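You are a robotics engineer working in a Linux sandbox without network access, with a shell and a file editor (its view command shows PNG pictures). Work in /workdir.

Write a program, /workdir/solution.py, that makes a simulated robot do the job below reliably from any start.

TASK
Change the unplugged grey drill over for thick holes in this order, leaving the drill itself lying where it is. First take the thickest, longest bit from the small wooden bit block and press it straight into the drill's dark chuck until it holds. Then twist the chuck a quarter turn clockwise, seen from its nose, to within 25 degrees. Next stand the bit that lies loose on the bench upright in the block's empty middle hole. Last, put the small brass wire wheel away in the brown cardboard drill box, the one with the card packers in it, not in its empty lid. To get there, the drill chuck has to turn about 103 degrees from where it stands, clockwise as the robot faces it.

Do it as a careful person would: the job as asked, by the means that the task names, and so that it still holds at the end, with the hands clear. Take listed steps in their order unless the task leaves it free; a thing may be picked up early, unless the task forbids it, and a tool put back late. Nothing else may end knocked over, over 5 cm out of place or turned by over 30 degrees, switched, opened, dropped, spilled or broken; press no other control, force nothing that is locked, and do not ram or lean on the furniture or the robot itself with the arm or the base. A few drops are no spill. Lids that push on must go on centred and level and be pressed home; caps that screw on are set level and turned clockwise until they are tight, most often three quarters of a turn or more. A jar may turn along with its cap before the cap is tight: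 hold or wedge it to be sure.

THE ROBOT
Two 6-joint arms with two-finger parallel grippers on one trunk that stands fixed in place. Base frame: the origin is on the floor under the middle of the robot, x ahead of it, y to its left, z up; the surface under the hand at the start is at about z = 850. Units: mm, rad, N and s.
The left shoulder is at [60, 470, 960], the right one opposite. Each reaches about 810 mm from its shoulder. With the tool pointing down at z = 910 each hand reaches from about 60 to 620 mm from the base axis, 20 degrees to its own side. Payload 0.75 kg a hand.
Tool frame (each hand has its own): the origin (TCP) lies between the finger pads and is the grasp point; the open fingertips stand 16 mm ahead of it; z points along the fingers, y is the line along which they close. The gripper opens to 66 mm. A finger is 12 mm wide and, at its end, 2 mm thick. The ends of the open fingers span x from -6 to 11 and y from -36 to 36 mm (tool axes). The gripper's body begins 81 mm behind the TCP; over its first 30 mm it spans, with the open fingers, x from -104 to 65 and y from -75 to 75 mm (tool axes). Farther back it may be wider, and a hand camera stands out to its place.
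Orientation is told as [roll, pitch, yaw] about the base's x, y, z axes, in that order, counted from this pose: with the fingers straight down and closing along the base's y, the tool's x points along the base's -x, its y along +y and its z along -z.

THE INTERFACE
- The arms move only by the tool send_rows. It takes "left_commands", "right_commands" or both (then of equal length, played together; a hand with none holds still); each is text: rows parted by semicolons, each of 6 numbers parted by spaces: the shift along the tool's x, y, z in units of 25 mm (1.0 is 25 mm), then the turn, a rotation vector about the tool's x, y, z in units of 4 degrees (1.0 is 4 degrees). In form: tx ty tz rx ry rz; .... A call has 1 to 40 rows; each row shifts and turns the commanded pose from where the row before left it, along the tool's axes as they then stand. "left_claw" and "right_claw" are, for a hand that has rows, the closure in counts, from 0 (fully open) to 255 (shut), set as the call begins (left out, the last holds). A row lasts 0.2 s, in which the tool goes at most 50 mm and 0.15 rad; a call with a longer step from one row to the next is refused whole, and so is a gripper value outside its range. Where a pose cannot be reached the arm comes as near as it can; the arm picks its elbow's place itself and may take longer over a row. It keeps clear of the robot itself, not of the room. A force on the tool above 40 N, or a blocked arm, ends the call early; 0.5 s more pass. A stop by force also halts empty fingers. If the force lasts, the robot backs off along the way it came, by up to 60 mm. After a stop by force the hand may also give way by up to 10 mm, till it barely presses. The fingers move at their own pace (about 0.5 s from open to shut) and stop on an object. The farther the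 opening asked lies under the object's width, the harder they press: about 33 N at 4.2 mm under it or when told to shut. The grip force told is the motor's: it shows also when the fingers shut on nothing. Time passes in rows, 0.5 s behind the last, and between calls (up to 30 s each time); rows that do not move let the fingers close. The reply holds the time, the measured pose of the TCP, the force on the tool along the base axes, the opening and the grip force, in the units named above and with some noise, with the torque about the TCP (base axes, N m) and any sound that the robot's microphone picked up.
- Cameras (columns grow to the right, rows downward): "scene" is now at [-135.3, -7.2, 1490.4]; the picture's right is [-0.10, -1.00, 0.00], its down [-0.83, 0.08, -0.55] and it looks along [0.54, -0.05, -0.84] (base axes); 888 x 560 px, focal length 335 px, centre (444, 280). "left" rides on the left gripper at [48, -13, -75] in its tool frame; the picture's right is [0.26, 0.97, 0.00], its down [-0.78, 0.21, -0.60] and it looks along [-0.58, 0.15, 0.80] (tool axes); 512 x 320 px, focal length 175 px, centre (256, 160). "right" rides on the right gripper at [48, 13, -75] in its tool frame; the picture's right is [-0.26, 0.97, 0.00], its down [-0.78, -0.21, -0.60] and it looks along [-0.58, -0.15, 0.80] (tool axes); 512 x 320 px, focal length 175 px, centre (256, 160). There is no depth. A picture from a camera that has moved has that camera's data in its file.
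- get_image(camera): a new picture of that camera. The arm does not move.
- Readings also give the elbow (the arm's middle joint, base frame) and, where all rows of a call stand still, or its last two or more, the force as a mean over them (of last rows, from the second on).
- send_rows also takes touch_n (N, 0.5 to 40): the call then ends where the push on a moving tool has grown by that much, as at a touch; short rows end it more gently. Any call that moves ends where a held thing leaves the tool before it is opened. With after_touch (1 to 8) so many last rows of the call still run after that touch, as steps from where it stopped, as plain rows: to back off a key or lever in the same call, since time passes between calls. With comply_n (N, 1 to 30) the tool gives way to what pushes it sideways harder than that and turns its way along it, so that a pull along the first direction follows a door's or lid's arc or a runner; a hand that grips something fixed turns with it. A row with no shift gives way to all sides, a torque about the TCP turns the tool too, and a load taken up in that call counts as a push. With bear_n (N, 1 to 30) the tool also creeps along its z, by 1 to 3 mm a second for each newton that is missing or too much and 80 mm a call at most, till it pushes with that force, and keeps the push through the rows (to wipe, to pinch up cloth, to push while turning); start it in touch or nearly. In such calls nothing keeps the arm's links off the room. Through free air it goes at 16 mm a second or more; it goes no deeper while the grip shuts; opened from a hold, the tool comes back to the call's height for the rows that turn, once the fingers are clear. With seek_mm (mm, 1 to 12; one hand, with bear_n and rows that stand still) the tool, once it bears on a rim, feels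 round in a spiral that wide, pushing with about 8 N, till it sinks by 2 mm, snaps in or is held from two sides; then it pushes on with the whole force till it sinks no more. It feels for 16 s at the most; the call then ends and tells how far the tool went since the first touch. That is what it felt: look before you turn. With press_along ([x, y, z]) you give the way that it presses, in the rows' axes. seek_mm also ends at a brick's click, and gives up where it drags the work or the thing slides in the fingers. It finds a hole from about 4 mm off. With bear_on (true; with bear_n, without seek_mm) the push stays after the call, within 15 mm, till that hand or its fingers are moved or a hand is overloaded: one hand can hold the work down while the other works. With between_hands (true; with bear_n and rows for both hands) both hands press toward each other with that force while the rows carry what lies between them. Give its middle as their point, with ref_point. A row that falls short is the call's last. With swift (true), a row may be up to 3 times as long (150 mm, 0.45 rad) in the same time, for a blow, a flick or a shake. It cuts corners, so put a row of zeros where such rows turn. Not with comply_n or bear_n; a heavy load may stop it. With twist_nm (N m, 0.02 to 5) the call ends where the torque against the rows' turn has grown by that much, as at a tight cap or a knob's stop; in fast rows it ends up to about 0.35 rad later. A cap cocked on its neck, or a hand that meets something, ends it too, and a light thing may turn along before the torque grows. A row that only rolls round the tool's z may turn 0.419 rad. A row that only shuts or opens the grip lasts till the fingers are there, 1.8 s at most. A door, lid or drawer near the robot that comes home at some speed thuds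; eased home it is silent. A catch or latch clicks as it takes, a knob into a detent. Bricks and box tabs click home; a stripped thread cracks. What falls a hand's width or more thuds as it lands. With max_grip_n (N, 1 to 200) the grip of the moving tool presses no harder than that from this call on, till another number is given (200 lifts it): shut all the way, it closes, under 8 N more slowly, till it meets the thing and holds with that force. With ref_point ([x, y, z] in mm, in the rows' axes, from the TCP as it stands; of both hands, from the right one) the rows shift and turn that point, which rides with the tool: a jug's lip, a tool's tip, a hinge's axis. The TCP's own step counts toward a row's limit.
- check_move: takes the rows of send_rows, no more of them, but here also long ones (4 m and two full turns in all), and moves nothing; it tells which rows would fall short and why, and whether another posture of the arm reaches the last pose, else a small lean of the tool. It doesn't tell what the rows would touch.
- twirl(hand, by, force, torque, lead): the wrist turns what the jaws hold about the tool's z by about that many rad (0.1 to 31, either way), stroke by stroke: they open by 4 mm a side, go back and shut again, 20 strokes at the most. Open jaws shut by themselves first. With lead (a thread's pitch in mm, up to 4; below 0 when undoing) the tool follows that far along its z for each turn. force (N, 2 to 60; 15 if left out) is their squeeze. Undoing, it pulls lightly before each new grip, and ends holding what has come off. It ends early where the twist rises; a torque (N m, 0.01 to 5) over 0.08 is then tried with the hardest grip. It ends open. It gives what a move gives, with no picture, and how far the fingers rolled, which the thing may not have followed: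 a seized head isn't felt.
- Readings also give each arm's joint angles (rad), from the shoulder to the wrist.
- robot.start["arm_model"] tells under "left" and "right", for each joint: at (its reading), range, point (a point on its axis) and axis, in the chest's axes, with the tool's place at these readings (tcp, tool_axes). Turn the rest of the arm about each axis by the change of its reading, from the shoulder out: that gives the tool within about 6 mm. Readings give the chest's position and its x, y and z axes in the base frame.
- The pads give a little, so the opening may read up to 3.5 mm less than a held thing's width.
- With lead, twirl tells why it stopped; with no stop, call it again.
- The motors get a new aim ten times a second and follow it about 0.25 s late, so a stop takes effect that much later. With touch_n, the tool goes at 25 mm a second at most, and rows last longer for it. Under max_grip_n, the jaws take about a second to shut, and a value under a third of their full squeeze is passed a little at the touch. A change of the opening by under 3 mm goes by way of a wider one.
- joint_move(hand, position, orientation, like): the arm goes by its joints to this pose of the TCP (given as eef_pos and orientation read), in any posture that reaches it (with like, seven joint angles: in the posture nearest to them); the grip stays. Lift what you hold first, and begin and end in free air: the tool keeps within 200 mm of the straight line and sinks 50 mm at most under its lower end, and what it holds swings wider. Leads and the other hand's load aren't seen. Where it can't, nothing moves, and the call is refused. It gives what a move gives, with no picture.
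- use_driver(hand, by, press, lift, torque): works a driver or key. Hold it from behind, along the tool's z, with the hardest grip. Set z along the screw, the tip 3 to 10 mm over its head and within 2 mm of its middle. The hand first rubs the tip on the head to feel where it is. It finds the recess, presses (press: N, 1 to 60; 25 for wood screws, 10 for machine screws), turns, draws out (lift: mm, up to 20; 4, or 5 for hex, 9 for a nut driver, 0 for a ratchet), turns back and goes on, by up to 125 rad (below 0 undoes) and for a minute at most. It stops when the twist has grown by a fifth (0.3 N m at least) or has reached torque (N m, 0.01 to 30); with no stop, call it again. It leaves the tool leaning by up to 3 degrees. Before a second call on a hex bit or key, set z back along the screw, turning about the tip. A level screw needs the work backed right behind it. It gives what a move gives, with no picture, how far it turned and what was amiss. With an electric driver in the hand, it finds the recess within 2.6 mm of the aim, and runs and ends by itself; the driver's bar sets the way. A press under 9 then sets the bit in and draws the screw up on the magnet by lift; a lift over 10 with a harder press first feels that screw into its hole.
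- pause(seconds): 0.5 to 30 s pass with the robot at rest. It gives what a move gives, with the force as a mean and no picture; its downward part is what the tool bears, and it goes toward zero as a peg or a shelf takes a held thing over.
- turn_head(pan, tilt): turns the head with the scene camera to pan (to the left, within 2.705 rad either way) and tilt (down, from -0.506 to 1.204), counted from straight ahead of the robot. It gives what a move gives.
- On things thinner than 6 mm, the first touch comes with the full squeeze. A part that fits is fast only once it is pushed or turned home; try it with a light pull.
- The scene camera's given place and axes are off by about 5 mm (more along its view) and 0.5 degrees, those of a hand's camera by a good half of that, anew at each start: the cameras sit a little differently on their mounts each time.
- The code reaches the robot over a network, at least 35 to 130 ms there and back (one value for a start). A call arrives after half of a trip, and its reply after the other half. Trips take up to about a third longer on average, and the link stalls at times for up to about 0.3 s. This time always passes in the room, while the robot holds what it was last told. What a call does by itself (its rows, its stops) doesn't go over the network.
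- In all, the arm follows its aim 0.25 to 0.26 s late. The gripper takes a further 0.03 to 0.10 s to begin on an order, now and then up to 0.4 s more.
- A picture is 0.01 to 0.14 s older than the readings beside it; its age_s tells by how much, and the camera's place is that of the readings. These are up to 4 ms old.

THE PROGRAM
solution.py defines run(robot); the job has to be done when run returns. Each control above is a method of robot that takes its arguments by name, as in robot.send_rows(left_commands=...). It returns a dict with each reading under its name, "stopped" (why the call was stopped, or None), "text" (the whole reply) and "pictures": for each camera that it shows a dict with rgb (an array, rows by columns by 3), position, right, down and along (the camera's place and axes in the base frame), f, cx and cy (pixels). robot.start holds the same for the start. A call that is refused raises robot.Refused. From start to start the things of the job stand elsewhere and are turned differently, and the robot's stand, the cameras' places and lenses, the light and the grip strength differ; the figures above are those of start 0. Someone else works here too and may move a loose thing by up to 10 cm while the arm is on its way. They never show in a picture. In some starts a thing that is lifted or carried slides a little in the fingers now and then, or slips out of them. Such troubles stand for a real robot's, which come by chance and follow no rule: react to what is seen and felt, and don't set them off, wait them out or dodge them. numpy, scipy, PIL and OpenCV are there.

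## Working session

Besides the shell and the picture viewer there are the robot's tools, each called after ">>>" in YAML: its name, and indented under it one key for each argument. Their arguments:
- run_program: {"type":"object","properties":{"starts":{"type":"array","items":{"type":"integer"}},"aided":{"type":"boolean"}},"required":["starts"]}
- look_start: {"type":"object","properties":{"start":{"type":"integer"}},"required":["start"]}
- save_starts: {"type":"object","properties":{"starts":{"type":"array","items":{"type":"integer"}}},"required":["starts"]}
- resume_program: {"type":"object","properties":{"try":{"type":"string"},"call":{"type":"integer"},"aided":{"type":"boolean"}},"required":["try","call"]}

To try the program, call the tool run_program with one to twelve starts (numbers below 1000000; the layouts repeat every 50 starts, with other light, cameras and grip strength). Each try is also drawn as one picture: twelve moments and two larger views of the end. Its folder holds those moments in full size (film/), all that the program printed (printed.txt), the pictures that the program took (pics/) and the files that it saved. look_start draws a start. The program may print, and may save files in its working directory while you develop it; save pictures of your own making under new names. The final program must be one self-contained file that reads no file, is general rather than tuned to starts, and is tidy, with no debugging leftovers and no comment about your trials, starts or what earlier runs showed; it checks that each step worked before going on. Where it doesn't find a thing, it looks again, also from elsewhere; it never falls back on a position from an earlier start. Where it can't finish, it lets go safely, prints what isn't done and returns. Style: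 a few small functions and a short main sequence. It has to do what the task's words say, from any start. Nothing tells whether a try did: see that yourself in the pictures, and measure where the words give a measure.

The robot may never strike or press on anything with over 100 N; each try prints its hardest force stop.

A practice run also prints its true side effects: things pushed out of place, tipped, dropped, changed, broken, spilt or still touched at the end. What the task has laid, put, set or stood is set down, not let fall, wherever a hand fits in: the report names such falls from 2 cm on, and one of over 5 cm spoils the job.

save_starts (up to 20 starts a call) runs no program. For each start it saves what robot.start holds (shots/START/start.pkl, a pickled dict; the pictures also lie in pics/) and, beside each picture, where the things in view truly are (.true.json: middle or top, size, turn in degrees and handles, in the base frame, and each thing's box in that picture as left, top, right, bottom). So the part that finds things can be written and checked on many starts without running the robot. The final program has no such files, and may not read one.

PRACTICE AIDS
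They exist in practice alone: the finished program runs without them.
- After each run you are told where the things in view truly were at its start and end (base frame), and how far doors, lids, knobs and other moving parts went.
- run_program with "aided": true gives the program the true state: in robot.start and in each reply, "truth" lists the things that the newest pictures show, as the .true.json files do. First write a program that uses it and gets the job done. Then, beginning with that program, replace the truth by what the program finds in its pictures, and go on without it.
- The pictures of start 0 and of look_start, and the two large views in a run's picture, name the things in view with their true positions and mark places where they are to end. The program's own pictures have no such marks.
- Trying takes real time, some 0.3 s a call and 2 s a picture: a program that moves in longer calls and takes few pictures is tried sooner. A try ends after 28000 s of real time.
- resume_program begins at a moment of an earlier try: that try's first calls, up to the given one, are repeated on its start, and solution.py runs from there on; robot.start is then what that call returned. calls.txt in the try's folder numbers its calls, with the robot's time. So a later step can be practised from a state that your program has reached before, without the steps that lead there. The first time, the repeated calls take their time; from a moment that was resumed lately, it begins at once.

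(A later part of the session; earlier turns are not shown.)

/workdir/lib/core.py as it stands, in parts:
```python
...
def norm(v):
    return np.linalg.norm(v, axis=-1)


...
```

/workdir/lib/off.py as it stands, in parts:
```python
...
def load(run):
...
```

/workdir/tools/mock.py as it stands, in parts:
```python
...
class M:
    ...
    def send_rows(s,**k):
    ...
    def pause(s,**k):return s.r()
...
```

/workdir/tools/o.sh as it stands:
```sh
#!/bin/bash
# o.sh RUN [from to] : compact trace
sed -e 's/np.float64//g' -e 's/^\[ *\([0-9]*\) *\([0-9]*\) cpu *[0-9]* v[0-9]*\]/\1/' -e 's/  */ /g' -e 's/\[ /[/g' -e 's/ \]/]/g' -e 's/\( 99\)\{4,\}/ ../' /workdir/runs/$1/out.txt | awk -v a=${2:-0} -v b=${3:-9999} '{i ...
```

```bash
cd /workdir; python3 tools/track.py 027_start68 "wire wheel" | tail -30; sed -n 240,266p runs/027_start68/calls.txt | cut -c1-160; ls runs/027_start68/pics | tail -12; cat tools/track.py
```

```text
1 send  10 [ 257  243  874 -141    0]
250 send  9 [207 554 838 166 141]
240 383.9 s get_image
241 393.1 s send_rows
242 393.2 s get_image
243 395.7 s send_rows
244 396.8 s pause
245 396.8 s get_image
246 403.0 s send_rows
247 404.1 s pause
248 404.1 s get_image
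249 406.2 s send_rows
250 408.7 s send_rows
251 409.7 s pause
252 409.8 s get_image
253 411.7 s send_rows
254 413.9 s send_rows
255 415.8 s send_rows
256 416.8 s pause
257 416.9 s get_image
258 422.1 s send_rows
259 423.2 s pause
260 423.3 s get_image
261 430.9 s send_rows
262 431.9 s send_rows
263 432.0 s get_image
264 435.5 s send_rows
265 436.5 s send_rows
266 436.6 s get_image
281_left.json
281_left.png
285_left.json
285_left.png
291_left.json
291_left.png
294_left.json
294_left.png
297_scene.json
297_scene.png
300_scene.json
300_scene.png
"""track.py RUN name[,name] : truth changes"""
import sys,pickle,numpy as np
D=pickle.load(open(f'/workdir/runs/{sys.argv[1]}/log.pkl','rb'));names=sys.argv[2].split(',');last=None;T={}
for c,(n,k,r) in enumerate(D['log']):
    for t in r.get('truth') or []:
        if 'centre' in t:T[t['name']]=t
    if all(x in T for x in names):
        now=np.concatenate([[*T[x]['centre'],T[x].get('yaw',T[x].get('now',0)),T[x].get('tilt',0)] for x in names])
        if last is None or np.abs(now-last).max()>=float(sys.argv[3] if len(sys.argv)>3 else 2):
            print(c+1,n[:4],{a:b for a,b in k.items() if 'claw' in a} or '',len(k.get('right_commands',k.get('left_commands','')).split(';')),*now.reshape(-1,5).astype(int));last=now
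```

View /workdir/runs/027_start68/film.png

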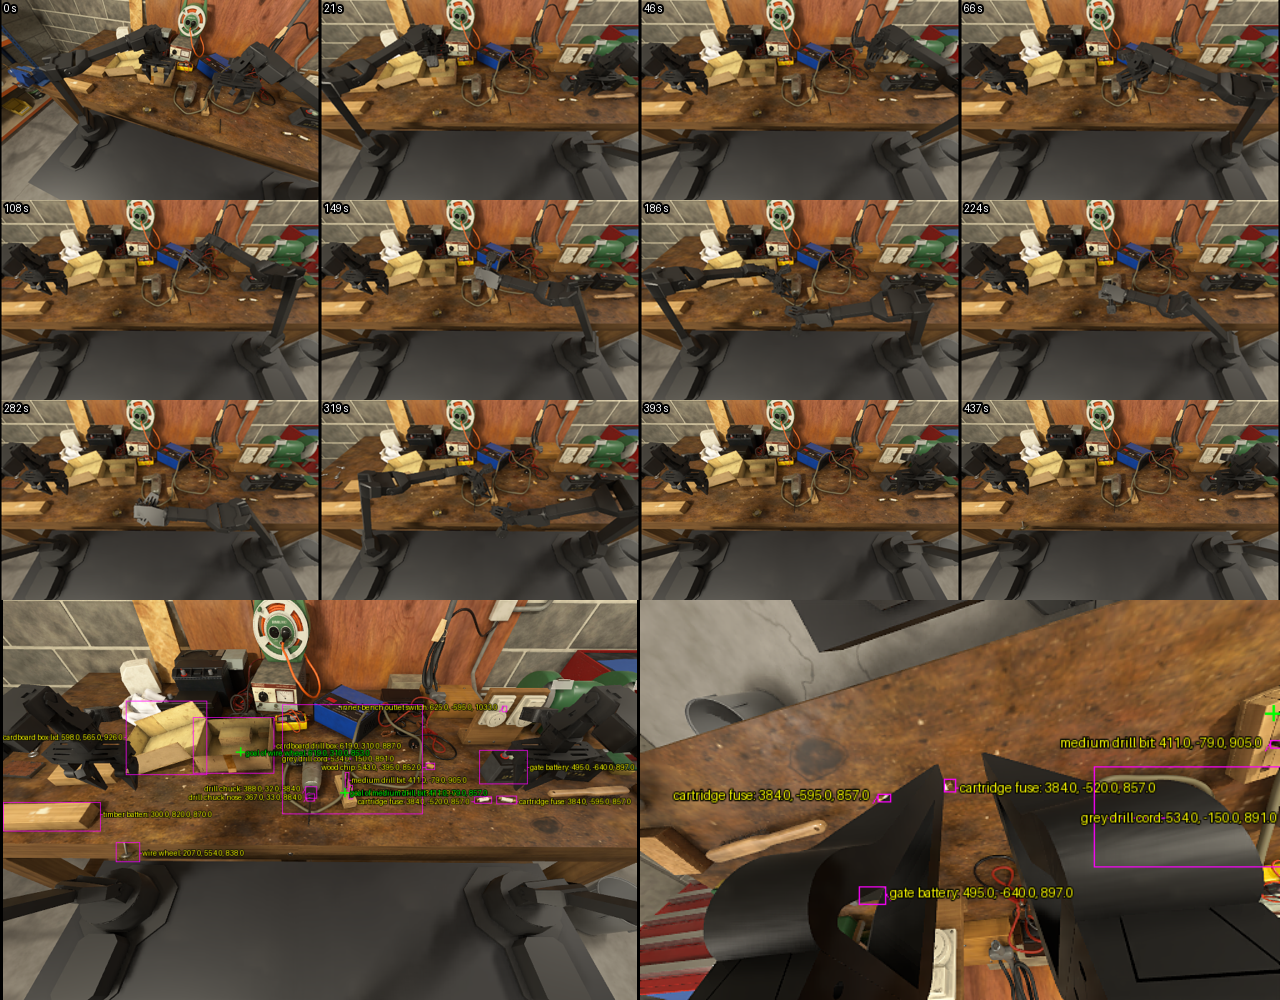

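```bash
cd /workdir; cat tools/rows.py; python3 tools/rows.py 027_start68 250 257 243 894; cat runs/027_start68/printed.txt | tail -20 | cut -c1-300
```

```text
"""rows.py RUN call x y z: distance of hand pieces from a point along the rows of a call"""
import sys;sys.path.insert(0,'/workdir/lib')
from off import *
R,D=load(sys.argv[1]);c=int(sys.argv[2])-1;p=np.array(sys.argv[3:6],float);S={s[0]:s for s in D['states']}
n,k,r=D['log'][c];i=0 if 'left_commands' in k else 1;a=R.arms[i];T=a.read_chain(S[c-1][1][i][1])[2]
for x in k[a.name+'_commands'].split(';'):
    x=np.array(x.split(),float);T=T@pose(turn(x[3:]*4*DEG),x[:3]*25);q=a.read_joints(T)
    print(T[:3,3].round(),q,[int(norm(P-p).min()) for P in a.pieces(q,66)])
[203. 174. 957.] [-1.48  0.43  1.63  0.61  1.62  1.43] [101, 89, 142, 134, 182, 192, 184, 228, 262]
[209. 180. 962.] [-1.47  0.38  1.68  0.63  1.57  1.34] [96, 86, 138, 131, 180, 188, 181, 225, 260]
[214. 187. 966.] [-1.46  0.33  1.72  0.66  1.53  1.24] [92, 84, 135, 129, 177, 183, 180, 223, 257]
[219. 194. 970.] [-1.45  0.28  1.77  0.68  1.49  1.14] [89, 81, 132, 126, 174, 179, 178, 220, 255]
[224. 201. 973.] [-1.44  0.23  1.82  0.7   1.45  1.05] [87, 79, 129, 124, 171, 175, 177, 217, 253]
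[228. 208. 977.] [-1.43  0.18  1.87  0.72  1.41  0.95] [86, 77, 127, 121, 168, 171, 176, 214, 251]
[231. 213. 975.] [-1.43  0.15  1.91  0.75  1.37  0.87] [82, 72, 122, 116, 163, 166, 172, 208, 246]
[230. 213. 939.] [-1.43  0.29  1.9   0.74  1.37  0.87] [54, 52, 95, 94, 137, 145, 141, 185, 221]
[230. 213. 939.] [-1.43  0.29  1.9   0.74  1.37  0.87] [54, 52, 95, 94, 137, 145, 141, 185, 221]
```

```bash
cd /workdir; for s in 52 58 65 91 94; do echo "== $s"; tools/o.sh 027_start$s | grep -E "Trying|DONE|done|END|heard|let go|layout" | cut -c1-170; done
```

```text
== 52
layout 2
 [call 136 heard: snap]
143 let go right drill [388 -16 884] -0.2 electric [495 15 877] -2.0 11 twisted 0.0
149 DONE chuck_thick_bit thick [320 -14 884] -92.0 90 drill [388 -16 884] -0.2 medium [316 -230 853] -90.0 90 drill [370 -375 865] 172.0 0 wire [249 1
163 let go right drill [388 -17 884] -34.0 electric [495 15 877] -2.0 11 twisted 30.8
175 let go right drill [388 -17 884] -68.2 electric [495 15 877] -2.0 11 twisted 61.8
188 let go right drill [388 -17 884] -98.3 electric [495 15 877] -2.0 11 twisted 93.0
194 DONE twist_chuck thick [320 -15 884] 88.0 90 drill [388 -17 884] -98.3 medium [316 -230 853] -90.0 90 drill [370 -375 865] 172.0 0 wire [249 142 8
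252 let go right drill [388 -17 884] -98.3 electric [495 15 877] -2.0 11 twisted 93.0
259 DONE stand_loose_bit thick [320 -15 884] 88.0 90 drill [388 -17 884] -98.3 medium [372 -377 905] 115.0 0 drill [372 -377 865] 172.0 0 wire [249 14
288 let go left drill [388 -17 884] -98.3 electric [495 15 877] -2.0 11 twisted 93.0
300 DONE box_wheel thick [320 -15 884] 88.0 90 drill [388 -17 884] -98.3 medium [372 -377 905] 115.0 0 drill [372 -377 865] 172.0 0 wire [583 288 868]
The job is done.
304 END real 756 s rss 528
== 58
layout 8
 [call 128 heard: snap]
135 let go right drill [388 32 884] 0.6 electric [495 64 877] -1.0 11 twisted 0.0
141 DONE chuck_thick_bit thick [320 33 884] -91.0 90 drill [388 32 884] 0.6 medium [316 -180 853] -90.0 90 drill [401 -278 865] -33.0 0 wire [309 96 8
154 let go right drill [388 32 884] -22.2 electric [495 64 877] -1.0 11 twisted 23.0
163 let go right drill [388 30 884] -44.6 electric [495 64 877] -1.0 11 twisted 46.3
174 let go right drill [388 31 884] -68.1 electric [495 64 877] -1.0 11 twisted 69.6
186 let go right drill [388 32 884] -92.0 electric [495 64 877] -1.0 11 twisted 92.8
192 DONE twist_chuck thick [320 33 884] -91.0 90 drill [388 32 884] -92.0 medium [316 -180 853] -90.0 90 drill [401 -278 865] -33.0 0 wire [309 96 865
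Trying to stand the loose bit in the block's middle hole: the loose bit has slid in the fingers
272 let go right drill [388 32 884] -92.0 electric [495 64 877] -1.0 11 twisted 92.8
279 DONE stand_loose_bit thick [320 33 884] -91.0 90 drill [388 32 884] -92.0 medium [402 -278 905] -145.0 0 drill [402 -277 865] -35.0 0 wire [309 96
315 let go left drill [388 32 884] -92.0 electric [495 64 877] -1.0 11 twisted 92.8
321 DONE box_wheel thick [320 33 884] -91.0 90 drill [388 32 884] -92.0 medium [402 -278 905] -145.0 0 drill [402 -277 865] -35.0 0 wire [576 329 868]
The job is done.
325 END real 794 s rss 535
== 65
layout 15
 [call 177 heard: snap]
183 let go right drill [383 35 876] 4.9 electric [494 42 890] -15.0 7 twisted 0.0
189 DONE chuck_thick_bit thick [317 52 868] -101.0 97 drill [383 35 876] 4.9 medium [316 -180 853] -90.0 90 drill [468 -205 865] -172.0 0 wire [266 27
202 let go right drill [382 35 876] -38.9 electric [494 35 890] -19.0 7 twisted 31.0
212 let go right drill [383 35 876] -71.9 electric [494 35 890] -19.0 7 twisted 62.0
224 let go right drill [383 36 876] -103.1 electric [494 35 890] -19.0 7 twisted 93.1
230 DONE twist_chuck thick [319 58 869] 66.0 96 drill [383 36 876] -103.1 medium [316 -180 853] -90.0 90 drill [468 -205 865] -172.0 0 wire [266 271 8
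289 let go right drill [383 36 876] -103.1 electric [494 35 890] -19.0 7 twisted 93.1
296 DONE stand_loose_bit thick [319 58 869] 66.0 96 drill [383 36 876] -103.1 medium [466 -207 905] -12.0 0 drill [466 -207 865] -171.0 0 wire [266 27
326 let go left drill [383 36 876] -103.1 electric [494 35 890] -19.0 7 twisted 93.1
338 DONE box_wheel thick [319 58 869] 66.0 96 drill [383 36 876] -103.1 medium [466 -207 905] -12.0 0 drill [466 -207 865] -171.0 0 wire [582 333 867]
341 let go left drill [383 36 876] -103.1 electric [494 35 890] -19.0 7 twisted 93.1
The job is done.
344 END real 779 s rss 536
== 91
layout 41
 [call 168 heard: snap]
175 let go right drill [388 -17 884] -0.3 electric [495 15 877] -2.0 11 twisted 0.0
181 DONE chuck_thick_bit thick [320 -15 884] -92.0 90 drill [388 -17 884] -0.3 medium [316 -230 853] -90.0 90 drill [366 -144 865] 82.0 0 wire [291 56
191 let go right drill [388 -17 884] -17.3 electric [495 15 877] -1.0 11 twisted 23.2
204 let go right drill [388 -16 884] -40.2 electric [495 15 877] -2.0 11 twisted 46.2
213 let go right drill [388 -17 884] -68.7 electric [495 15 877] -2.0 11 twisted 69.5
225 let go right drill [388 -17 884] -90.0 electric [495 15 877] -2.0 11 twisted 92.4
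231 DONE twist_chuck thick [320 -15 884] 88.0 90 drill [388 -17 884] -90.0 medium [316 -230 853] -90.0 90 drill [366 -144 865] 82.0 0 wire [291 56 874
287 let go right drill [388 -17 884] -90.0 electric [495 15 877] -2.0 11 twisted 92.4
294 DONE stand_loose_bit thick [320 -15 884] 88.0 90 drill [388 -17 884] -90.0 medium [364 -146 905] 56.0 0 drill [364 -146 865] 82.0 0 wire [291 56 8
326 let go left drill [388 -17 884] -90.0 electric [495 15 877] -2.0 11 twisted 92.4
338 DONE box_wheel thick [320 -15 884] 88.0 90 drill [388 -17 884] -90.0 medium [364 -146 905] 56.0 0 drill [364 -146 865] 82.0 0 wire [584 286 868] 1
The job is done.
342 END real 777 s rss 538
== 94
layout 44
Trying to press the thick bit into the chuck: the thick bit does not go home in the chuck
136 let go left drill [435 -18 877] 8.7 electric [546 -10 891] -14.0 9 twisted 0.0
 [call 217 heard: snap]
224 let go right drill [435 -17 876] 10.6 electric [546 -8 890] -14.0 7 twisted 0.0
230 DONE chuck_thick_bit thick [370 -1 868] -114.0 97 drill [435 -17 876] 10.6 medium [366 -230 853] -90.0 90 drill [530 -259 865] 111.0 0 wire [356 2
243 let go right drill [435 -15 876] -21.0 electric [546 -7 889] -14.0 7 twisted 30.8
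254 let go right drill [435 -15 876] -50.8 electric [546 -7 889] -14.0 7 twisted 61.6
265 let go right drill [435 -15 876] -82.8 electric [546 -7 890] -14.0 7 twisted 92.9
271 DONE twist_chuck thick [370 2 868] -100.0 97 drill [435 -15 876] -82.8 medium [366 -230 853] -90.0 90 drill [530 -259 865] 111.0 0 wire [356 234 8
326 let go right drill [435 -15 876] -82.8 electric [546 -7 890] -14.0 7 twisted 92.9
333 DONE stand_loose_bit thick [370 2 868] -100.0 97 drill [435 -15 876] -82.8 medium [532 -256 905] 45.0 0 drill [532 -256 865] 111.0 0 wire [356 234
363 let go left drill [435 -15 876] -82.8 electric [546 -7 890] -14.0 7 twisted 92.9
375 DONE box_wheel thick [370 2 868] -100.0 97 drill [435 -15 876] -82.8 medium [532 -256 905] 45.0 0 drill [532 -256 865] 111.0 0 wire [665 303 868] 
The job is done.
379 END real 884 s rss 549
```

```bash
cd /workdir; cat lib/off.py; cat tools/dip.py; python3 - <<'E'
import pickle,numpy as np
D=pickle.load(open('/workdir/runs/027_start68/log.pkl','rb'))
for c in (246,248,249,250,251,252):
    n,k,r=D['log'][c-1]
    print(c,n,{a:(b if not isinstance(b,str) else len(b.split(';'))) for a,b in k.items()})
    print('  ',{a:r.get(a) for a in ('time','left_eef_pos','left_force','left_width','heard','stopped')})
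    print('  ',[ (t['name'],t.get('centre'),t.get('tilt')) for t in r.get('truth') or [] if 'wheel' in t['name']])
E
```

```text
"""Dev only: load logs offline."""
import sys,pickle;sys.path.insert(0,'/workdir/lib')
from core import *
np.set_printoptions(precision=2,suppress=True,linewidth=200)
class Fake:
    def __init__(s,start): s.start=start
def load(run):
    import glob
    D=pickle.load(open(glob.glob(f'/workdir/runs/{run}/log.pkl')[0],'rb'))
    rig=Room(Fake(D['start']))
    H=[]
    for n,k,r in D['log']:
        if 'left_eef_pos' in r: rig.left.note(r);rig.right.note(r)
        if n=='get_image':H.append({a:(a.q,a.width) for a in (rig.left,rig.right)})
    for d,h in zip(D['views'],H):
        T=d['told'];v=View(dict(rgb=d['rgb'],f=d['f'],cx=d['lens'][0,2]+.5,cy=d['lens'][1,2]+.5,position=T[:3,3],right=T[:3,0],down=T[:3,1],along=T[:3,2]),getattr(rig,d['arm']) if d['arm'] else None)
        v.tag=d['tag'];v.hands=dict(zip((rig.left,rig.right),d['hands'])) if run>='020' else h;v.matches=d['matches'];rig.views.append(v)
        if d.get('width') is not None: v.width=d['width']
        if rig.reference is None and v.arm is None: rig.reference=v
    rig.errors=D['errors'];rig.assume(rig.errors)
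    return rig,D
def crop(v,c,r,size=600,gamma=1,draw=()):
    u=v.project(c) if len(c)==3 else np.array(c,float)
    if len(c)==3: r=r*v.f/max(20,(np.array(c)-v.place)@v.pose[:3,2])
    s=size/(2*r);M=np.array([[s,0,size/2-s*u[0]],[0,s,size/2-s*u[1]]])
    im=cv2.warpAffine(v.rgb,M,(size,size),flags=cv2.INTER_CUBIC)
    im=np.ascontiguousarray((255*(im/255.)**gamma).astype(np.uint8)[...,::-1])
    for pts,col in draw:
        pts=np.asarray(pts)
        if not len(pts):continue
        for p in (v.project(pts.reshape(-1,3)) if pts.shape[-1]==3 else pts):
            cv2.circle(im,tuple(int(a*16) for a in np.clip(M@[*p,1],-1e5,1e5)),20,col,-1,cv2.LINE_AA,4)
    return im
def sheet(ims,cols,out='view/a.png',labels=None):
    ims=[np.ascontiguousarray(i) for i in ims]
    for i,l in zip(ims,labels or []):cv2.putText(i,str(l),(4,18),0,.55,(0,255,255),1)
    while len(ims)%cols:ims.append(ims[0]*0)
    cv2.imwrite('/workdir/'+out,np.vstack([np.hstack(ims[i:i+cols]) for i in range(0,len(ims),cols)]))
def rect(v,o,ex,ey,xr,yr,s,gamma=.55,grid=10):
    xs=np.arange(xr[0],xr[1],1/s);ys=np.arange(yr[0],yr[1],1/s)
    P=np.array(o)+xs[None,:,None]*ex+ys[:,None,None]*ey
    uv=v.project(P).astype(np.float32)
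    im=cv2.remap(v.rgb,uv[...,0],uv[...,1],cv2.INTER_CUBIC)
    im=np.ascontiguousarray((255*(im/255.)**gamma).astype(np.uint8)[...,::-1]);g=im.copy()
    if grid:
      for x in range(int(np.ceil(xr[0]/grid))*grid,xr[1],grid):cv2.line(g,(int((x-xr[0])*s),0),(int((x-xr[0])*s),9999),(0,255,0) if x else (0,0,255))
      for y in range(int(np.ceil(yr[0]/grid))*grid,yr[1],grid):cv2.line(g,(0,int((y-yr[0])*s)),(9999,int((y-yr[0])*s)),(0,255,0) if y else (0,0,255))
    return cv2.addWeighted(im,.6,g,.4,0)

def shot(k):
    import json,glob
    S=pickle.load(open(f'/workdir/shots/{k}/start.pkl','rb'));rig=Rig(Fake(S))
    v=View(S['pictures']['scene']);rig.keep(v)
    J=json.load(open(glob.glob(f'/workdir/shots/{k}/**/*scene*.true.json',recursive=True)[0]))
    J=J if isinstance(J,list) else [x for x in J.values() if isinstance(x,list)][0]
    return rig,{t['name']+('_top' if 'top' in t else ''):t for t in J}
def show(m,lo,hi):
    return cv2.applyColorMap(np.uint8(np.clip((m-lo)/(hi-lo),0,1)*255).T[::-1,::-1].copy(),cv2.COLORMAP_VIRIDIS)
def ground(R):
    R.bare=np.concatenate([v.hit(v.matches[0]) for v in R.views[:15] if v.matches]);R.front=np.percentile(R.bare[:,0],.3)-20
def places_at(R,D,fitno):
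    P={p.name:p for p in(DRILL,BLOCK,THICK_BIT,LOOSE_BIT,WHEEL,BOX)}
    for f in D['extra']['fits'][:fitno]:
        if f['by']=='confirm' and f['part'] in P:R.places[P[f['part']]]=f['result']
def drawn(v,part,place,r=70,size=400,gamma=.7):
    return crop(v,apply(place,part.middle),r,size,gamma,[(apply(place,outline(part,place,v)[0]),(0,255,0))])
def surveyed(run):
    import os
    R,D=load(run);ground(R);f=f'/tmp/surveyed_{run}.pkl';P=(DRILL,BLOCK,LOOSE_BIT,WHEEL,BOX)
    if not os.path.exists(f):
        A=R.views;V=R.views=A[:15]
        for p in P:R.search(p,V,candidates(p,V))
        R.map_clutter();R.map_cord();R.views=A
        pickle.dump(([R.places[p] for p in P],R.clutter,R.cord),open(f,'wb'))
    pl,R.clutter,R.cord=pickle.load(open(f,'rb'));R.places=dict(zip(P,pl))
    for a in R.arms:a.q=a.joints(R.high_pose(a,*R.PARK));a.width=66
    return R,D
"""dip.py RUN... : tip relative to the mouth from truth in spy lines"""
import sys;sys.path.insert(0,'/workdir/lib')
from off import *
for run in sys.argv[1:]:
    D=pickle.load(open(f'/workdir/runs/{run}/log.pkl','rb'));print(run);line=[];last=0
    for i,(n,k,r) in enumerate(D['log']):
        if r.get('heard'):line.append(r['heard'])
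        if n=='get_image' and k['camera']=='right' and i>80:
            T={t['name']:t for t in r.get('truth') or []}
            if not all(x in T for x in('drill chuck nose','drill chuck','thick drill bit')):continue
            n_,c,b=(np.array(T[x]['centre']) for x in('drill chuck nose','drill chuck','thick drill bit'));B=T['thick drill bit']
            ax=unit(c-n_);d=heading((B['yaw']%180-90)*DEG,(B['tilt']-90)*DEG)
            M=pose(axes_from(ax,Z),n_-7*ax);t=apply(inv(M),b+53*d)
            if t[2]<-9 or abs(t[0])>9:
                if line:print('   ',' '.join(line));line=[]
                continue
            if 'snap' in line:break
            line.append('%d(%.0f %.0f %.0f|%d)'%(i,*t,B['tilt']))
    print('   ',' '.join(line))
246 send_rows {'left_commands': 23}
   {'time': 403.0, 'left_eef_pos': [195.6, 167.7, 940.1], 'left_force': [0.8, 9.7, 1.4], 'left_width': 65.9, 'heard': None, 'stopped': None}
   [('wire wheel', [257.0, 243.0, 874.0], 0)]
248 get_image {'camera': 1}
   {'time': None, 'left_eef_pos': None, 'left_force': None, 'left_width': None, 'heard': None, 'stopped': None}
   [('wire wheel', [257.0, 243.0, 874.0], 0)]
249 send_rows {'max_grip_n': 200, 'left_claw': 0, 'left_commands': 3}
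   {'time': 406.2, 'left_eef_pos': [195.5, 167.4, 940.0], 'left_force': [0.0, 7.4, 1.2], 'left_width': 65.9, 'heard': None, 'stopped': None}
   [('wire wheel', [257.0, 243.0, 874.0], 0)]
250 send_rows {'left_commands': 9}
   {'time': 408.7, 'left_eef_pos': [229.5, 213.0, 938.0], 'left_force': [-0.3, 0.3, 5.0], 'left_width': 65.9, 'heard': 'thud, thud, thud, thud', 'stopped': None}
   [('wire wheel', [207.0, 554.0, 838.0], 141)]
251 pause {'seconds': 0.5}
   {'time': 409.7, 'left_eef_pos': [229.5, 213.2, 937.7], 'left_force': [-1.1, 0.1, 3.7], 'left_width': 65.9, 'heard': None, 'stopped': None}
   [('wire wheel', [207.0, 554.0, 838.0], 141)]
252 get_image {'camera': 1}
   {'time': None, 'left_eef_pos': None, 'left_force': None, 'left_width': None, 'heard': None, 'stopped': None}
   [('wire wheel', [207.0, 554.0, 838.0], 141)]
```

```bash
cd /workdir; python3 - <<'E'
import pickle
D=pickle.load(open('/workdir/runs/027_start68/log.pkl','rb'))
rows=D['log'][249][1]['left_commands']
open('solution.py','w').write(f'''
ROWS={rows!r}
def run(robot):
    def show(r):
        print(r.get('time'),r.get('left_eef_pos'),r.get('heard'),[(t.get('centre'),t.get('tilt')) for t in r.get('truth') or [] if 'wire wheel'==t['name']])
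    show(robot.start)
    for row in ROWS.split(';'):
        show(robot.send_rows(left_commands=row))
    for i in range(4): show(robot.pause(seconds=0.5))
''')
E
```

```text
(no output)
```

>>> resume_program:
  try: "027_start68"
  call: 249
  aided: true

```text
start 68: the program ran to its end; ended at 418 s after 13 calls; force stops 0; side effects: wire wheel is still touched; picture: runs/028_start68/film.png
truly, at the start (base frame, mm): drill chuck nose middle [367.0, 31.0, 883.0], turned 89.0 degrees; drill chuck middle [387.0, 31.0, 883.0], turned to 1.0 degrees (shut 0.0, open 360.0); medium drill bit middle [316.0, -180.0, 853.0], turned -90.0 degrees; bit block slot top [414.0, -76.0, 857.0], turned 13.0 degrees; wire wheel middle [257.0, 243.0, 874.0], turned -141.0 degrees; cardboard drill box top [619.0, 310.0, 853.0], turned -85.0 degrees; thin drill bit middle [373.0, -85.0, 899.0], turned 13.0 degrees; thick drill bit middle [455.0, -67.0, 911.0], turned 13.0 degrees; drill bit block middle [414.0, -76.0, 865.0], turned 13.0 degrees; grey drill cord middle [535.0, -152.0, 893.0]; electric drill middle [494.0, 64.0, 877.0], turned -1.0 degrees; drill trigger middle [525.0, 76.0, 874.0], slid to -0.0 (shut 0.0, open 7.0); drill plug middle [584.0, -100.0, 871.0], turned -90.0 degrees; cardboard drill box middle [619.0, 310.0, 887.0], turned -85.0 degrees
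truly, at the end (base frame, mm): drill chuck nose middle [367.0, 33.0, 884.0], turned -91.0 degrees; drill chuck middle [388.0, 32.0, 884.0], turned to -94.8 degrees (shut 0.0, open 360.0); medium drill bit middle [411.0, -79.0, 905.0], turned -177.0 degrees; bit block slot top [411.0, -79.0, 857.0], turned 13.0 degrees; wire wheel middle [207.0, 554.0, 838.0], turned 160.0 degrees; cardboard drill box top [619.0, 310.0, 853.0], turned -85.0 degrees; thick drill bit middle [319.0, 34.0, 884.0], turned 89.0 degrees; cartridge fuse middle [384.0, -520.0, 857.0], turned -80.0 degrees; cartridge fuse middle [384.0, -595.0, 857.0], turned -105.0 degrees; drill trigger middle [526.0, 76.0, 874.0], slid to -0.0 (shut 0.0, open 7.0); electric drill middle [495.0, 65.0, 877.0], turned -1.0 degrees; thin drill bit middle [370.0, -88.0, 899.0], turned 13.0 degrees; gate battery middle [495.0, -640.0, 897.0], turned -87.0 degrees; drill bit block middle [411.0, -79.0, 865.0], turned 13.0 degrees; wood chip middle [543.0, -395.0, 852.0], turned -120.0 degrees; inner bench outlet switch middle [625.0, -595.0, 1033.0], turned to 0.0 degrees (shut 0.0, open 48.0)
truly, parts that move: drill chuck turns from 0 (shut) to 360 (open) degrees: 1 at the start, -94.8 to 1 on the way, -94.8 at the end; drill trigger slides from 0 (shut) to 7 (open) mm: -0 at the start, -0 to -0 on the way, -0 at the end; inner bench outlet switch turns from 0 (shut) to 48 (open) degrees: 0 at the start, 0 to 0 on the way, 0 at the end; blue charger black clamp lever turns from 0 (shut) to 28 (open) degrees: -0 at the start, -0 to -0 on the way, -0 at the end; multimeter dial turns from 0 (shut) to 180 (open) degrees: 0 at the start, 0 to 0 on the way, 0 at the end
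406.2 [195.4, 167.4, 940.1] None [([257.0, 243.0, 874.0], 0)]
407.1 [201.6, 174.0, 944.8] thud [([256.0, 251.0, 927.0], 151)]
407.9 [207.0, 179.9, 950.7] thud, thud, thud, thud [([207.0, 554.0, 838.0], 141)]
408.7 [212.6, 186.3, 955.1] None [([207.0, 554.0, 838.0], 141)]
409.5 [217.9, 193.5, 959.6] None [([207.0, 554.0, 838.0], 141)]
410.2 [221.7, 200.5, 963.6] None [([207.0, 554.0, 838.0], 141)]
411.0 [226.5, 207.5, 967.5] None [([207.0, 554.0, 838.0], 141)]
411.8 [229.5, 212.8, 966.5] None [([207.0, 554.0, 838.0], 141)]
412.6 [230.1, 214.3, 938.5] None [([207.0, 554.0, 838.0], 141)]
413.4 [230.0, 214.3, 937.4] None [([207.0, 554.0, 838.0], 141)]
414.4 [230.0, 214.3, 937.3] None [([207.0, 554.0, 838.0], 141)]
415.5 [230.0, 214.3, 937.2] None [([207.0, 554.0, 838.0], 141)]
416.6 [229.9, 214.3, 937.1] None [([207.0, 554.0, 838.0], 141)]
417.6 [229.9, 214.4, 937.0] None [([207.0, 554.0, 838.0], 141)]
```

```bash
cd /workdir; cat > tools/jumps.py <<'E'
"""jumps.py RUN... : things that changed place while no hand was near"""
import sys,pickle,numpy as np
for run in sys.argv[1:]:
    try:D=pickle.load(open(f'/workdir/runs/{run}/log.pkl','rb'))
    except Exception:continue
    if not isinstance(D,dict) or 'log' not in D:continue
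    T={};H=None
    for c,(n,k,r) in enumerate(D['log']):
        H0=H
        if 'left_eef_pos' in r:H=np.array([r['left_eef_pos'],r['right_eef_pos']])
        for t in r.get('truth') or []:
            if 'centre' not in t or t['name'] not in('wire wheel','medium drill bit','thick drill bit','drill bit block','electric drill','cardboard drill box'):continue
            p=np.array(t['centre']);o=T.get(t['name'])
            if o is not None and H0 is not None and np.linalg.norm(p-o[0])>10 and c-o[1]<3:
                d=min(np.linalg.norm(H-p,axis=1).min(),np.linalg.norm(H0-o[0],axis=1).min())
                if d>45:print(run,c+1,n,t['name'],o[0],'->',p,'tilt',t.get('tilt'),'hand',int(np.linalg.norm(H0-o[0],axis=1).min()),int(np.linalg.norm(H-o[0],axis=1).min()),r.get('heard'))
            T[t['name']]=p,c
E
python3 tools/jumps.py $(ls runs | grep -E '^0(19|2)'); ls runs | wc -l
```

```text
019_start0 94 send_rows electric drill [485. -79. 892.] -> [488. -63. 888.] tilt 11 hand 163 164 None
020_start0 84 send_rows electric drill [485. -77. 891.] -> [489. -65. 892.] tilt 9 hand 110 106 None
020_start0 85 send_rows electric drill [489. -65. 892.] -> [492. -55. 892.] tilt 9 hand 110 107 None
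020_start0 86 send_rows electric drill [492. -55. 892.] -> [492. -70. 892.] tilt 10 hand 111 113 None
021_start16 124 send_rows electric drill [488.  26. 893.] -> [489.  36. 892.] tilt 10 hand 186 186 None
022_start0 136 pause electric drill [485. -79. 892.] -> [487. -66. 889.] tilt 8 hand 146 146 None
022_start3 107 pause thick drill bit [ 527. -191.  854.] -> [ 529. -174.  854.] tilt 90 hand 166 166 None
022_start3 179 send_rows wire wheel [448. 240. 874.] -> [454. 368. 891.] tilt 159 hand 110 101 thud, thud, thud
022_start3 180 pause wire wheel [454. 368. 891.] -> [456. 411. 874.] tilt 180 hand 202 202 None
022_start7 171 send_rows electric drill [496.  26. 890.] -> [499.  38. 890.] tilt 8 hand 174 174 snap
022_start7 192 send_rows electric drill [499.  39. 889.] -> [500.  54. 888.] tilt 7 hand 123 129 None
023_start15 104 joint_move electric drill [485.  21. 892.] -> [487.  31. 890.] tilt 8 hand 137 137 None
023_start15 118 send_rows electric drill [492.  26. 891.] -> [495.  36. 890.] tilt 8 hand 165 165 None
023_start15 162 joint_move electric drill [495.  36. 890.] -> [498.  46. 890.] tilt 7 hand 170 170 None
023_start16 118 send_rows electric drill [491.  28. 892.] -> [501.  47. 891.] tilt 8 hand 186 185 None
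023_start16 146 joint_move electric drill [501.  47. 891.] -> [505.  68. 886.] tilt 15 hand 176 175 None
023_start16 147 joint_move electric drill [505.  68. 886.] -> [504.  58. 891.] tilt 8 hand 176 175 None
023_start16 203 pause electric drill [513.  71. 891.] -> [514.  81. 893.] tilt 11 hand 185 185 None
023_start16 254 joint_move electric drill [517.  91. 891.] -> [520.  77. 890.] tilt 7 hand 141 141 None
023_start16 262 joint_move electric drill [520.  76. 890.] -> [520.  87. 890.] tilt 7 hand 144 144 None
023_start16 268 joint_move electric drill [523.  81. 890.] -> [523.  92. 890.] tilt 7 hand 146 146 None
023_start16 269 pause electric drill [523.  92. 890.] -> [527.  81. 891.] tilt 8 hand 146 146 None
023_start16 314 get_image electric drill [527.  87. 890.] -> [529.  76. 892.] tilt 10 hand 180 180 None
023_start16 321 send_rows electric drill [530.  88. 891.] -> [535.  60. 890.] tilt 8 hand 182 182 None
023_start19 113 joint_move electric drill [485. -29. 892.] -> [488. -14. 889.] tilt 9 hand 161 161 None
023_start19 196 send_rows medium drill bit [ 316. -230.  853.] -> [ 319. -184.  853.] tilt 90 hand 98 74 None
023_start19 197 pause medium drill bit [ 319. -184.  853.] -> [ 320. -133.  853.] tilt 90 hand 85 85 None
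023_start2 264 send_rows wire wheel [249. 142. 874.] -> [249. 137. 904.] tilt 82 hand 365 117 thud
023_start2 265 pause wire wheel [249. 137. 904.] -> [250.  88. 874.] tilt 180 hand 100 100 thud, thud, thud, thud
024_start15 99 send_rows electric drill [485.  21. 892.] -> [487.  31. 889.] tilt 8 hand 182 182 None
024_start15 106 send_rows electric drill [487.  28. 891.] -> [492.  46. 888.] tilt 10 hand 181 181 None
024_start15 108 pause electric drill [494.  48. 891.] -> [496.  59. 889.] tilt 9 hand 180 180 None
024_start16 104 send_rows electric drill [482.  22. 892.] -> [484.  33. 889.] tilt 8 hand 183 183 None
024_start16 106 send_rows electric drill [484.  27. 892.] -> [487.  40. 889.] tilt 10 hand 183 183 None
024_start18 86 send_rows thick drill bit [277.  34. 915.] -> [299.  31. 897.] tilt 69 hand 45 20 None
024_start18 94 send_rows thick drill bit [299.  31. 898.] -> [281.  32. 905.] tilt 69 hand 45 65 None
024_start18 95 send_rows thick drill bit [281.  32. 905.] -> [280.  32. 932.] tilt 69 hand 45 62 None
024_start18 103 send_rows thick drill bit [280.  33. 939.] -> [274.  32. 913.] tilt 69 hand 45 49 None
024_start18 113 send_rows thick drill bit [274.  32. 913.] -> [299.  31. 897.] tilt 69 hand 45 18 None
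024_start18 132 send_rows thick drill bit [313.  32. 903.] -> [314.  32. 884.] tilt 89 hand 45 51 None
025_start15 98 joint_move electric drill [485.  21. 892.] -> [487.  32. 888.] tilt 10 hand 195 194 None
025_start15 110 joint_move electric drill [488.  28. 892.] -> [491.  46. 887.] tilt 13 hand 195 194 None
025_start22 107 joint_move electric drill [485. -29. 892.] -> [488. -17. 890.] tilt 8 hand 197 195 None
025_start24 103 joint_move electric drill [485. -79. 892.] -> [487. -69. 890.] tilt 8 hand 192 190 None
025_start28 197 pause electric drill [501. -56. 888.] -> [508. -69. 888.] tilt 6 hand 193 186 None
025_start28 255 send_rows electric drill [508. -69. 889.] -> [507. -87. 893.] tilt 11 hand 188 185 None
025_start38 112 joint_move electric drill [485. -29. 892.] -> [488. -11. 889.] tilt 10 hand 190 190 None
026_start15 117 joint_move electric drill [488.  25. 891.] -> [490.  36. 890.] tilt 8 hand 167 167 None
026_start28 97 joint_move electric drill [485. -79. 892.] -> [488. -64. 888.] tilt 10 hand 132 132 None
026_start28 98 pause electric drill [488. -64. 888.] -> [488. -74. 893.] tilt 11 hand 131 131 None
026_start38 97 joint_move electric drill [485. -29. 892.] -> [488. -12. 888.] tilt 11 hand 141 141 None
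026_start38 98 joint_move electric drill [488. -12. 888.] -> [487. -22. 892.] tilt 9 hand 137 137 None
026_start40 124 joint_move electric drill [535. -29. 892.] -> [539. -14. 889.] tilt 9 hand 136 136 None
027_start58 133 send_rows wire wheel [307.  80. 874.] -> [309.  96. 865.] tilt 60 hand 45 45 None
027_start65 93 joint_move electric drill [485.  21. 892.] -> [487.  33. 887.] tilt 10 hand 134 134 None
027_start65 94 joint_move electric drill [487.  33. 887.] -> [486.  22. 892.] tilt 9 hand 131 131 None
027_start65 95 joint_move electric drill [486.  22. 892.] -> [488.  36. 888.] tilt 11 hand 135 134 None
027_start65 116 joint_move electric drill [488.  26. 891.] -> [489.  37. 889.] tilt 8 hand 133 133 None
027_start65 129 joint_move electric drill [492.  34. 892.] -> [493.  44. 889.] tilt 8 hand 133 133 None
027_start68 92 send_rows thick drill bit [287.  32. 897.] -> [302.  31. 888.] tilt 80 hand 45 29 None
027_start68 250 send_rows wire wheel [257. 243. 874.] -> [207. 554. 838.] tilt 141 hand 117 75 thud, thud, thud, thud
027_start94 100 joint_move electric drill [535. -29. 892.] -> [537. -19. 888.] tilt 9 hand 133 133 None
027_start94 133 pause electric drill [540. -21. 891.] -> [543.   0. 888.] tilt 11 hand 133 133 None
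75
```

```bash
cd /workdir; cat exp/e9.py; cat lib/devtrace.py; cat lib/ed.py; cat lib/rec.py
```

```text
def drop(room,arm,rec,name):
    part=arm.held;arm.grip(66);room.call('pause',seconds=2);arm.held=part;arm.width=0
    back_off(room,arm);room.overview();say('DROPPED',name,{k:v for k,v in rec.truth[name].items() if k in('centre','yaw','tilt','foot_top_z')})
def extra(room,arm,rec,name):
    arm.grip(30);room.inspect(arm,np.array(rec.truth[name]['centre']),190,3);say('EXTRA views')
def drops(rec):
    room=Room(rec);attempt(look_round,room);home=room.places[WHEEL][:3,3].copy()
    def wheel(room):
        "take wheel"
        take_wheel(room,room.locate(WHEEL,room.left))
    def thick(room):
        "take thick"
        take_thick_bit(room)
    attempt(thick,room,2);arm=room.right
    for k in range(3):
        if k:
            B=room.places[BLOCK];spot=apply(B,(25,18,75)) if k==1 else np.array([330,-120,BENCH+110])
            room.travel(arm,room.choose([(0,arm,[ahead(pose(turn(Z,y*DEG)@LYING,spot),53)@inv(arm.hold)]) for y in range(0,360,30)])[1][0])
        drop(room,arm,rec,'thick drill bit')
        if not attempt(thick,room,1):
            back_off(room,arm);extra(room,arm,rec,'thick drill bit');break
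    attempt(clear_hands,room,2)
    attempt(wheel,room,2);arm=room.left
    for k in range(3):
        if k: room.inspect(arm,np.array([380,home[1],BENCH]),230,1)
        drop(room,arm,rec,'wire wheel')
        if not attempt(wheel,room,1):
            back_off(room,arm);extra(room,arm,rec,'wire wheel');break
    else: attempt(box_wheel,room,2)
def main(rec):
    global TWIST_GRIP,TWIST_SINK
    from rec import layout
    k=layout(rec);print('layout',k)
    if k==7: TWIST_GRIP,TWIST_SINK=15,1.5
    if k in(0,7): return real_run(rec)
    drops(rec)
real_run=run
LIMIT=2700
"""Dev only: wraps the program with a watchdog, a trace and a log."""
from rec import *
import signal,faulthandler,functools,os
def install(G):
    S={}
    def say(*a): print('[%4d %5.0f cpu%4.0f v%d]'%(len(S['rec'].log),S['rec'].t,time.process_time(),len(S['rec'].rig.views)),*a)
    G['say']=say
    def wrap(owner,name,after):
        get=owner.get if isinstance(owner,dict) else lambda n:getattr(owner,n,None)
        f=get(name)
        if f is None:return
        @functools.wraps(f)
        def g(*a,**k):
            n=len(S['rec'].log);r=f(*a,**k)
            try: after(r,n,*a,**k)
            except Exception as e: print('trace error',name,repr(e))
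            return r
        owner.__setitem__(name,g) if isinstance(owner,dict) else setattr(owner,name,g)
    Room,Arm=G['Room'],G['Arm'];A=np.array
    init=Room.__init__
    def init2(s,r): init(s,r);S['rec'].rig=s
    Room.__init__=init2
    S['fits']=[]
    def vid(v): return [i for i,w in enumerate(S['rec'].rig.views) if w.rgb is v.rgb][0]
    NAME={'thick bit':('thick drill bit',-53),'loose bit':('medium drill bit',-47),'drill':('drill chuck nose',7),'chuck':('drill chuck nose',7),'bit block':('drill bit block',-15),'wire wheel':('wire wheel',-20),'drill box':('cardboard drill box',-37)}
    def tr(n):
        t=S['rec'].truth.get(n)
        return '' if not t else '%s %s %s %s'%(n.split()[0],A(t['centre'],int),t.get('yaw',t.get('now')),t.get('tilt',''))
    def f_fit(r,n,part,guess,views,spread=None):
        ids=[vid(v) for v in views];riding=views[0] is not S['rec'].rig.views[ids[0]]
        S['fits'].append(dict(part=part.name,guess=guess,ids=ids,poses=[v.pose for v in views],spread=spread,result=r,truth=dict(S['rec'].truth),by=sys._getframe(2).f_code.co_name,call=n))
        if S['fits'][-1]['by']=='search': S['fits'].pop();return
        nm,z=NAME.get(part.name,('',0));t=S['rec'].truth.get(nm);p=S['rec'].rig.right.tool()@r if riding else r
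        say('fit#%d'%(len(S['fits'])-1),part.name,r[:3,3].round(1),'d',G['apply'](np.linalg.inv(guess),r[:3,3]).round(1),'c %.2f'%G['clearness'](part,r,views),
            A([G['clearness'](part,r,[v]) for v in views[-4:]]),'err',(G['apply'](p,[0,0,z])-t['centre']).round(1) if t else '')
    wrap(G,'fit',f_fit)
    def f_search(r,n,room,part,views,guesses,spread=None):
        if r: f_fit(room.places[part],n,part,room.places[part],views,spread)
        else: say('search',part.name,'nothing of',len(guesses))
    wrap(Room,'search',f_search)
    def f_choose(r,n,room,options,opening=None,but=None):
        who=sys._getframe(2).f_code.co_name;arm=r[0]
        c=room.clearances(arm.hand(opening or arm.width)+arm.load(),r[1],room.obstacles(arm,but)).min(1)
        if who!='inspect' or c.min()<20: say('choose',who,arm.name,'clear',np.minimum(c,99).astype(int),'q',arm.joints(r[1][-1]),*[np.round(x,2) for x in r[2:] if np.ndim(x)<2])
    wrap(Room,'choose',f_choose)
    follow=Arm.follow
    def follow2(arm,path,*a,**k):
        room=S['rec'].rig
        if sys._getframe(1).f_code.co_name=='travel':
            c=room.clearances(arm.hand(arm.width)+arm.load(),arm.tool(path),room.obstacles(arm)).min(0)
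            if c.min()<14: say('travel',arm.name,'clear',np.minimum(c,99).astype(int))
        return follow(arm,path,*a,**k)
    Arm.follow=follow2
    wrap(Arm,'settle',lambda r,n,arm,goal,point=np.zeros(3),*a,**k:say('settle',arm.name,len(S['rec'].log)-n,arm.gap(goal,point).round(1),tr('drill bit block') if arm.held else ''))
    wrap(Arm,'press',lambda r,n,arm,goal,point,force:say('press',arm.name,force.round(0),'at',G['apply'](arm.tool(),point).round(1),'gap',arm.gap(goal,point).round(1),'F',S['rec'].last[arm.name+'_force'],tr('thick drill bit') if arm.name=='right' else tr('drill chuck')))
    wrap(Arm,'grip',lambda r,n,arm,o,*a:o==0 and say('grip',arm.name,r))
    wrap(Arm,'withdraw',lambda r,n,arm,*a:say('let go',arm.name,tr('drill chuck'),tr('electric drill'),'twisted %.1f'%np.degrees(S['rec'].rig.twisted)))
    for st in ('chuck_thick_bit','twist_chuck','stand_loose_bit','box_wheel'):
        wrap(G,st,lambda r,n,room,st=st:say('DONE',st,*[tr(x) for x in('thick drill bit','drill chuck','medium drill bit','drill bit block','wire wheel')]))
    real=G['run']
    def run(robot):
        out=sys.stdout;sys.stdout=open('out.txt','w',buffering=1)
        def late(*a): raise KeyboardInterrupt('watchdog')
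        limit=G.get('LIMIT',3000)
        faulthandler.dump_traceback_later(limit+90,exit=True,file=sys.stdout)
        faulthandler.enable(sys.stdout)
        try: signal.signal(signal.SIGALRM,late);signal.alarm(limit)
        except ValueError: print('no alarm')
        rec=S['rec']=Rec(robot);t0=time.time()
        try: G.get('main',real)(rec)
        except BaseException: print("\n".join(l for l in traceback.format_exc().split("\n") if "^^" not in l))
        signal.alarm(0);faulthandler.cancel_dump_traceback_later()
        say('END real %.0f s'%(time.time()-t0),'rss',__import__('resource').getrusage(0).ru_maxrss>>10)
        dump(rec,rec.rig,dict(fits=S['fits'],cord=rec.rig.cord,places={p.name:v for p,v in rec.rig.places.items()}))
    return run
def sub(f,a,b):
    f='/workdir/'+f;s=open(f).read(); assert s.count(a)==1,(f,a,s.count(a)); open(f,'w').write(s.replace(a,b))
def between(f,a,z,b):
    f='/workdir/'+f;s=open(f).read(); assert s.count(a)==1,(f,a,s.count(a)); i=s.index(a); j=s.index(z,i+1) if z else len(s); open(f,'w').write(s[:i]+b+s[j:])
"""Dev only: records every call and the views."""
import pickle,time,sys,traceback,numpy as np
np.set_printoptions(precision=2,suppress=True,linewidth=200)
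class Rec:
    def __init__(s,robot):
        s._r=robot;s.start=robot.start;s.Refused=robot.Refused;s.log=[];s.truth={};s.t=0;s._note(robot.start);s.rig=None;s.states=[];s.truth0=None
    def _note(s,r):
        for t in r.get('truth') or []: s.truth[t['name']+('_top' if 'top' in t else '')]=t
        s.t=r.get('time',s.t)
    def __getattr__(s,n):
        def f(**k):
            if s.rig: s.states.append((len(s.log),[(a.q.copy(),a.aim.copy(),a.width) for a in (s.rig.left,s.rig.right)],len(s.rig.views),s.rig.errors.copy()))
            try: r=getattr(s._r,n)(**k)
            except s.Refused as e: print('   [refused %s: %s]'%(n,e));raise
            s._note(r);s.last=r
            s.log.append((n,k,{a:b for a,b in r.items() if a!='pictures'}))
            if r.get('stopped'):print('   [call %d %s stopped: %s]'%(len(s.log),n,r['stopped']))
            for a in r:
                if 'sound' in a or 'heard' in a: print('   [call %d %s: %s]'%(len(s.log),a,r[a]))
            return r
        return f
def dump(rec,rig,extra=None):
    V=[dict(rgb=v.rgb,pose=v.pose,told=v.told,f=v.f,lens=v.lens,q=v.q,arm=v.arm.name if v.arm else None,tag=getattr(v,'tag',None),matches=v.matches,width=getattr(v,'width',None),hands=list(v.hands.values())) for v in rig.views] if rig else []
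    pickle.dump(dict(start=rec.start,log=rec.log,views=V,errors=rig.errors if rig else None,truth=rec.truth,truth0=rec.truth0,extra=extra,states=rec.states),open('log.pkl','wb'))
def layout(rec):
    L=pickle.load(open('/workdir/lib/layouts.pkl','rb'))
    return int(np.argmin([sum(np.linalg.norm(np.subtract(T[n]['centre'],rec.truth[n]['centre'])) for n in('drill bit block','wire wheel','electric drill') if n in T and n in rec.truth)+1e3*sum(n not in T and n in rec.truth for n in('drill bit block','wire wheel')) for T in L]))
```

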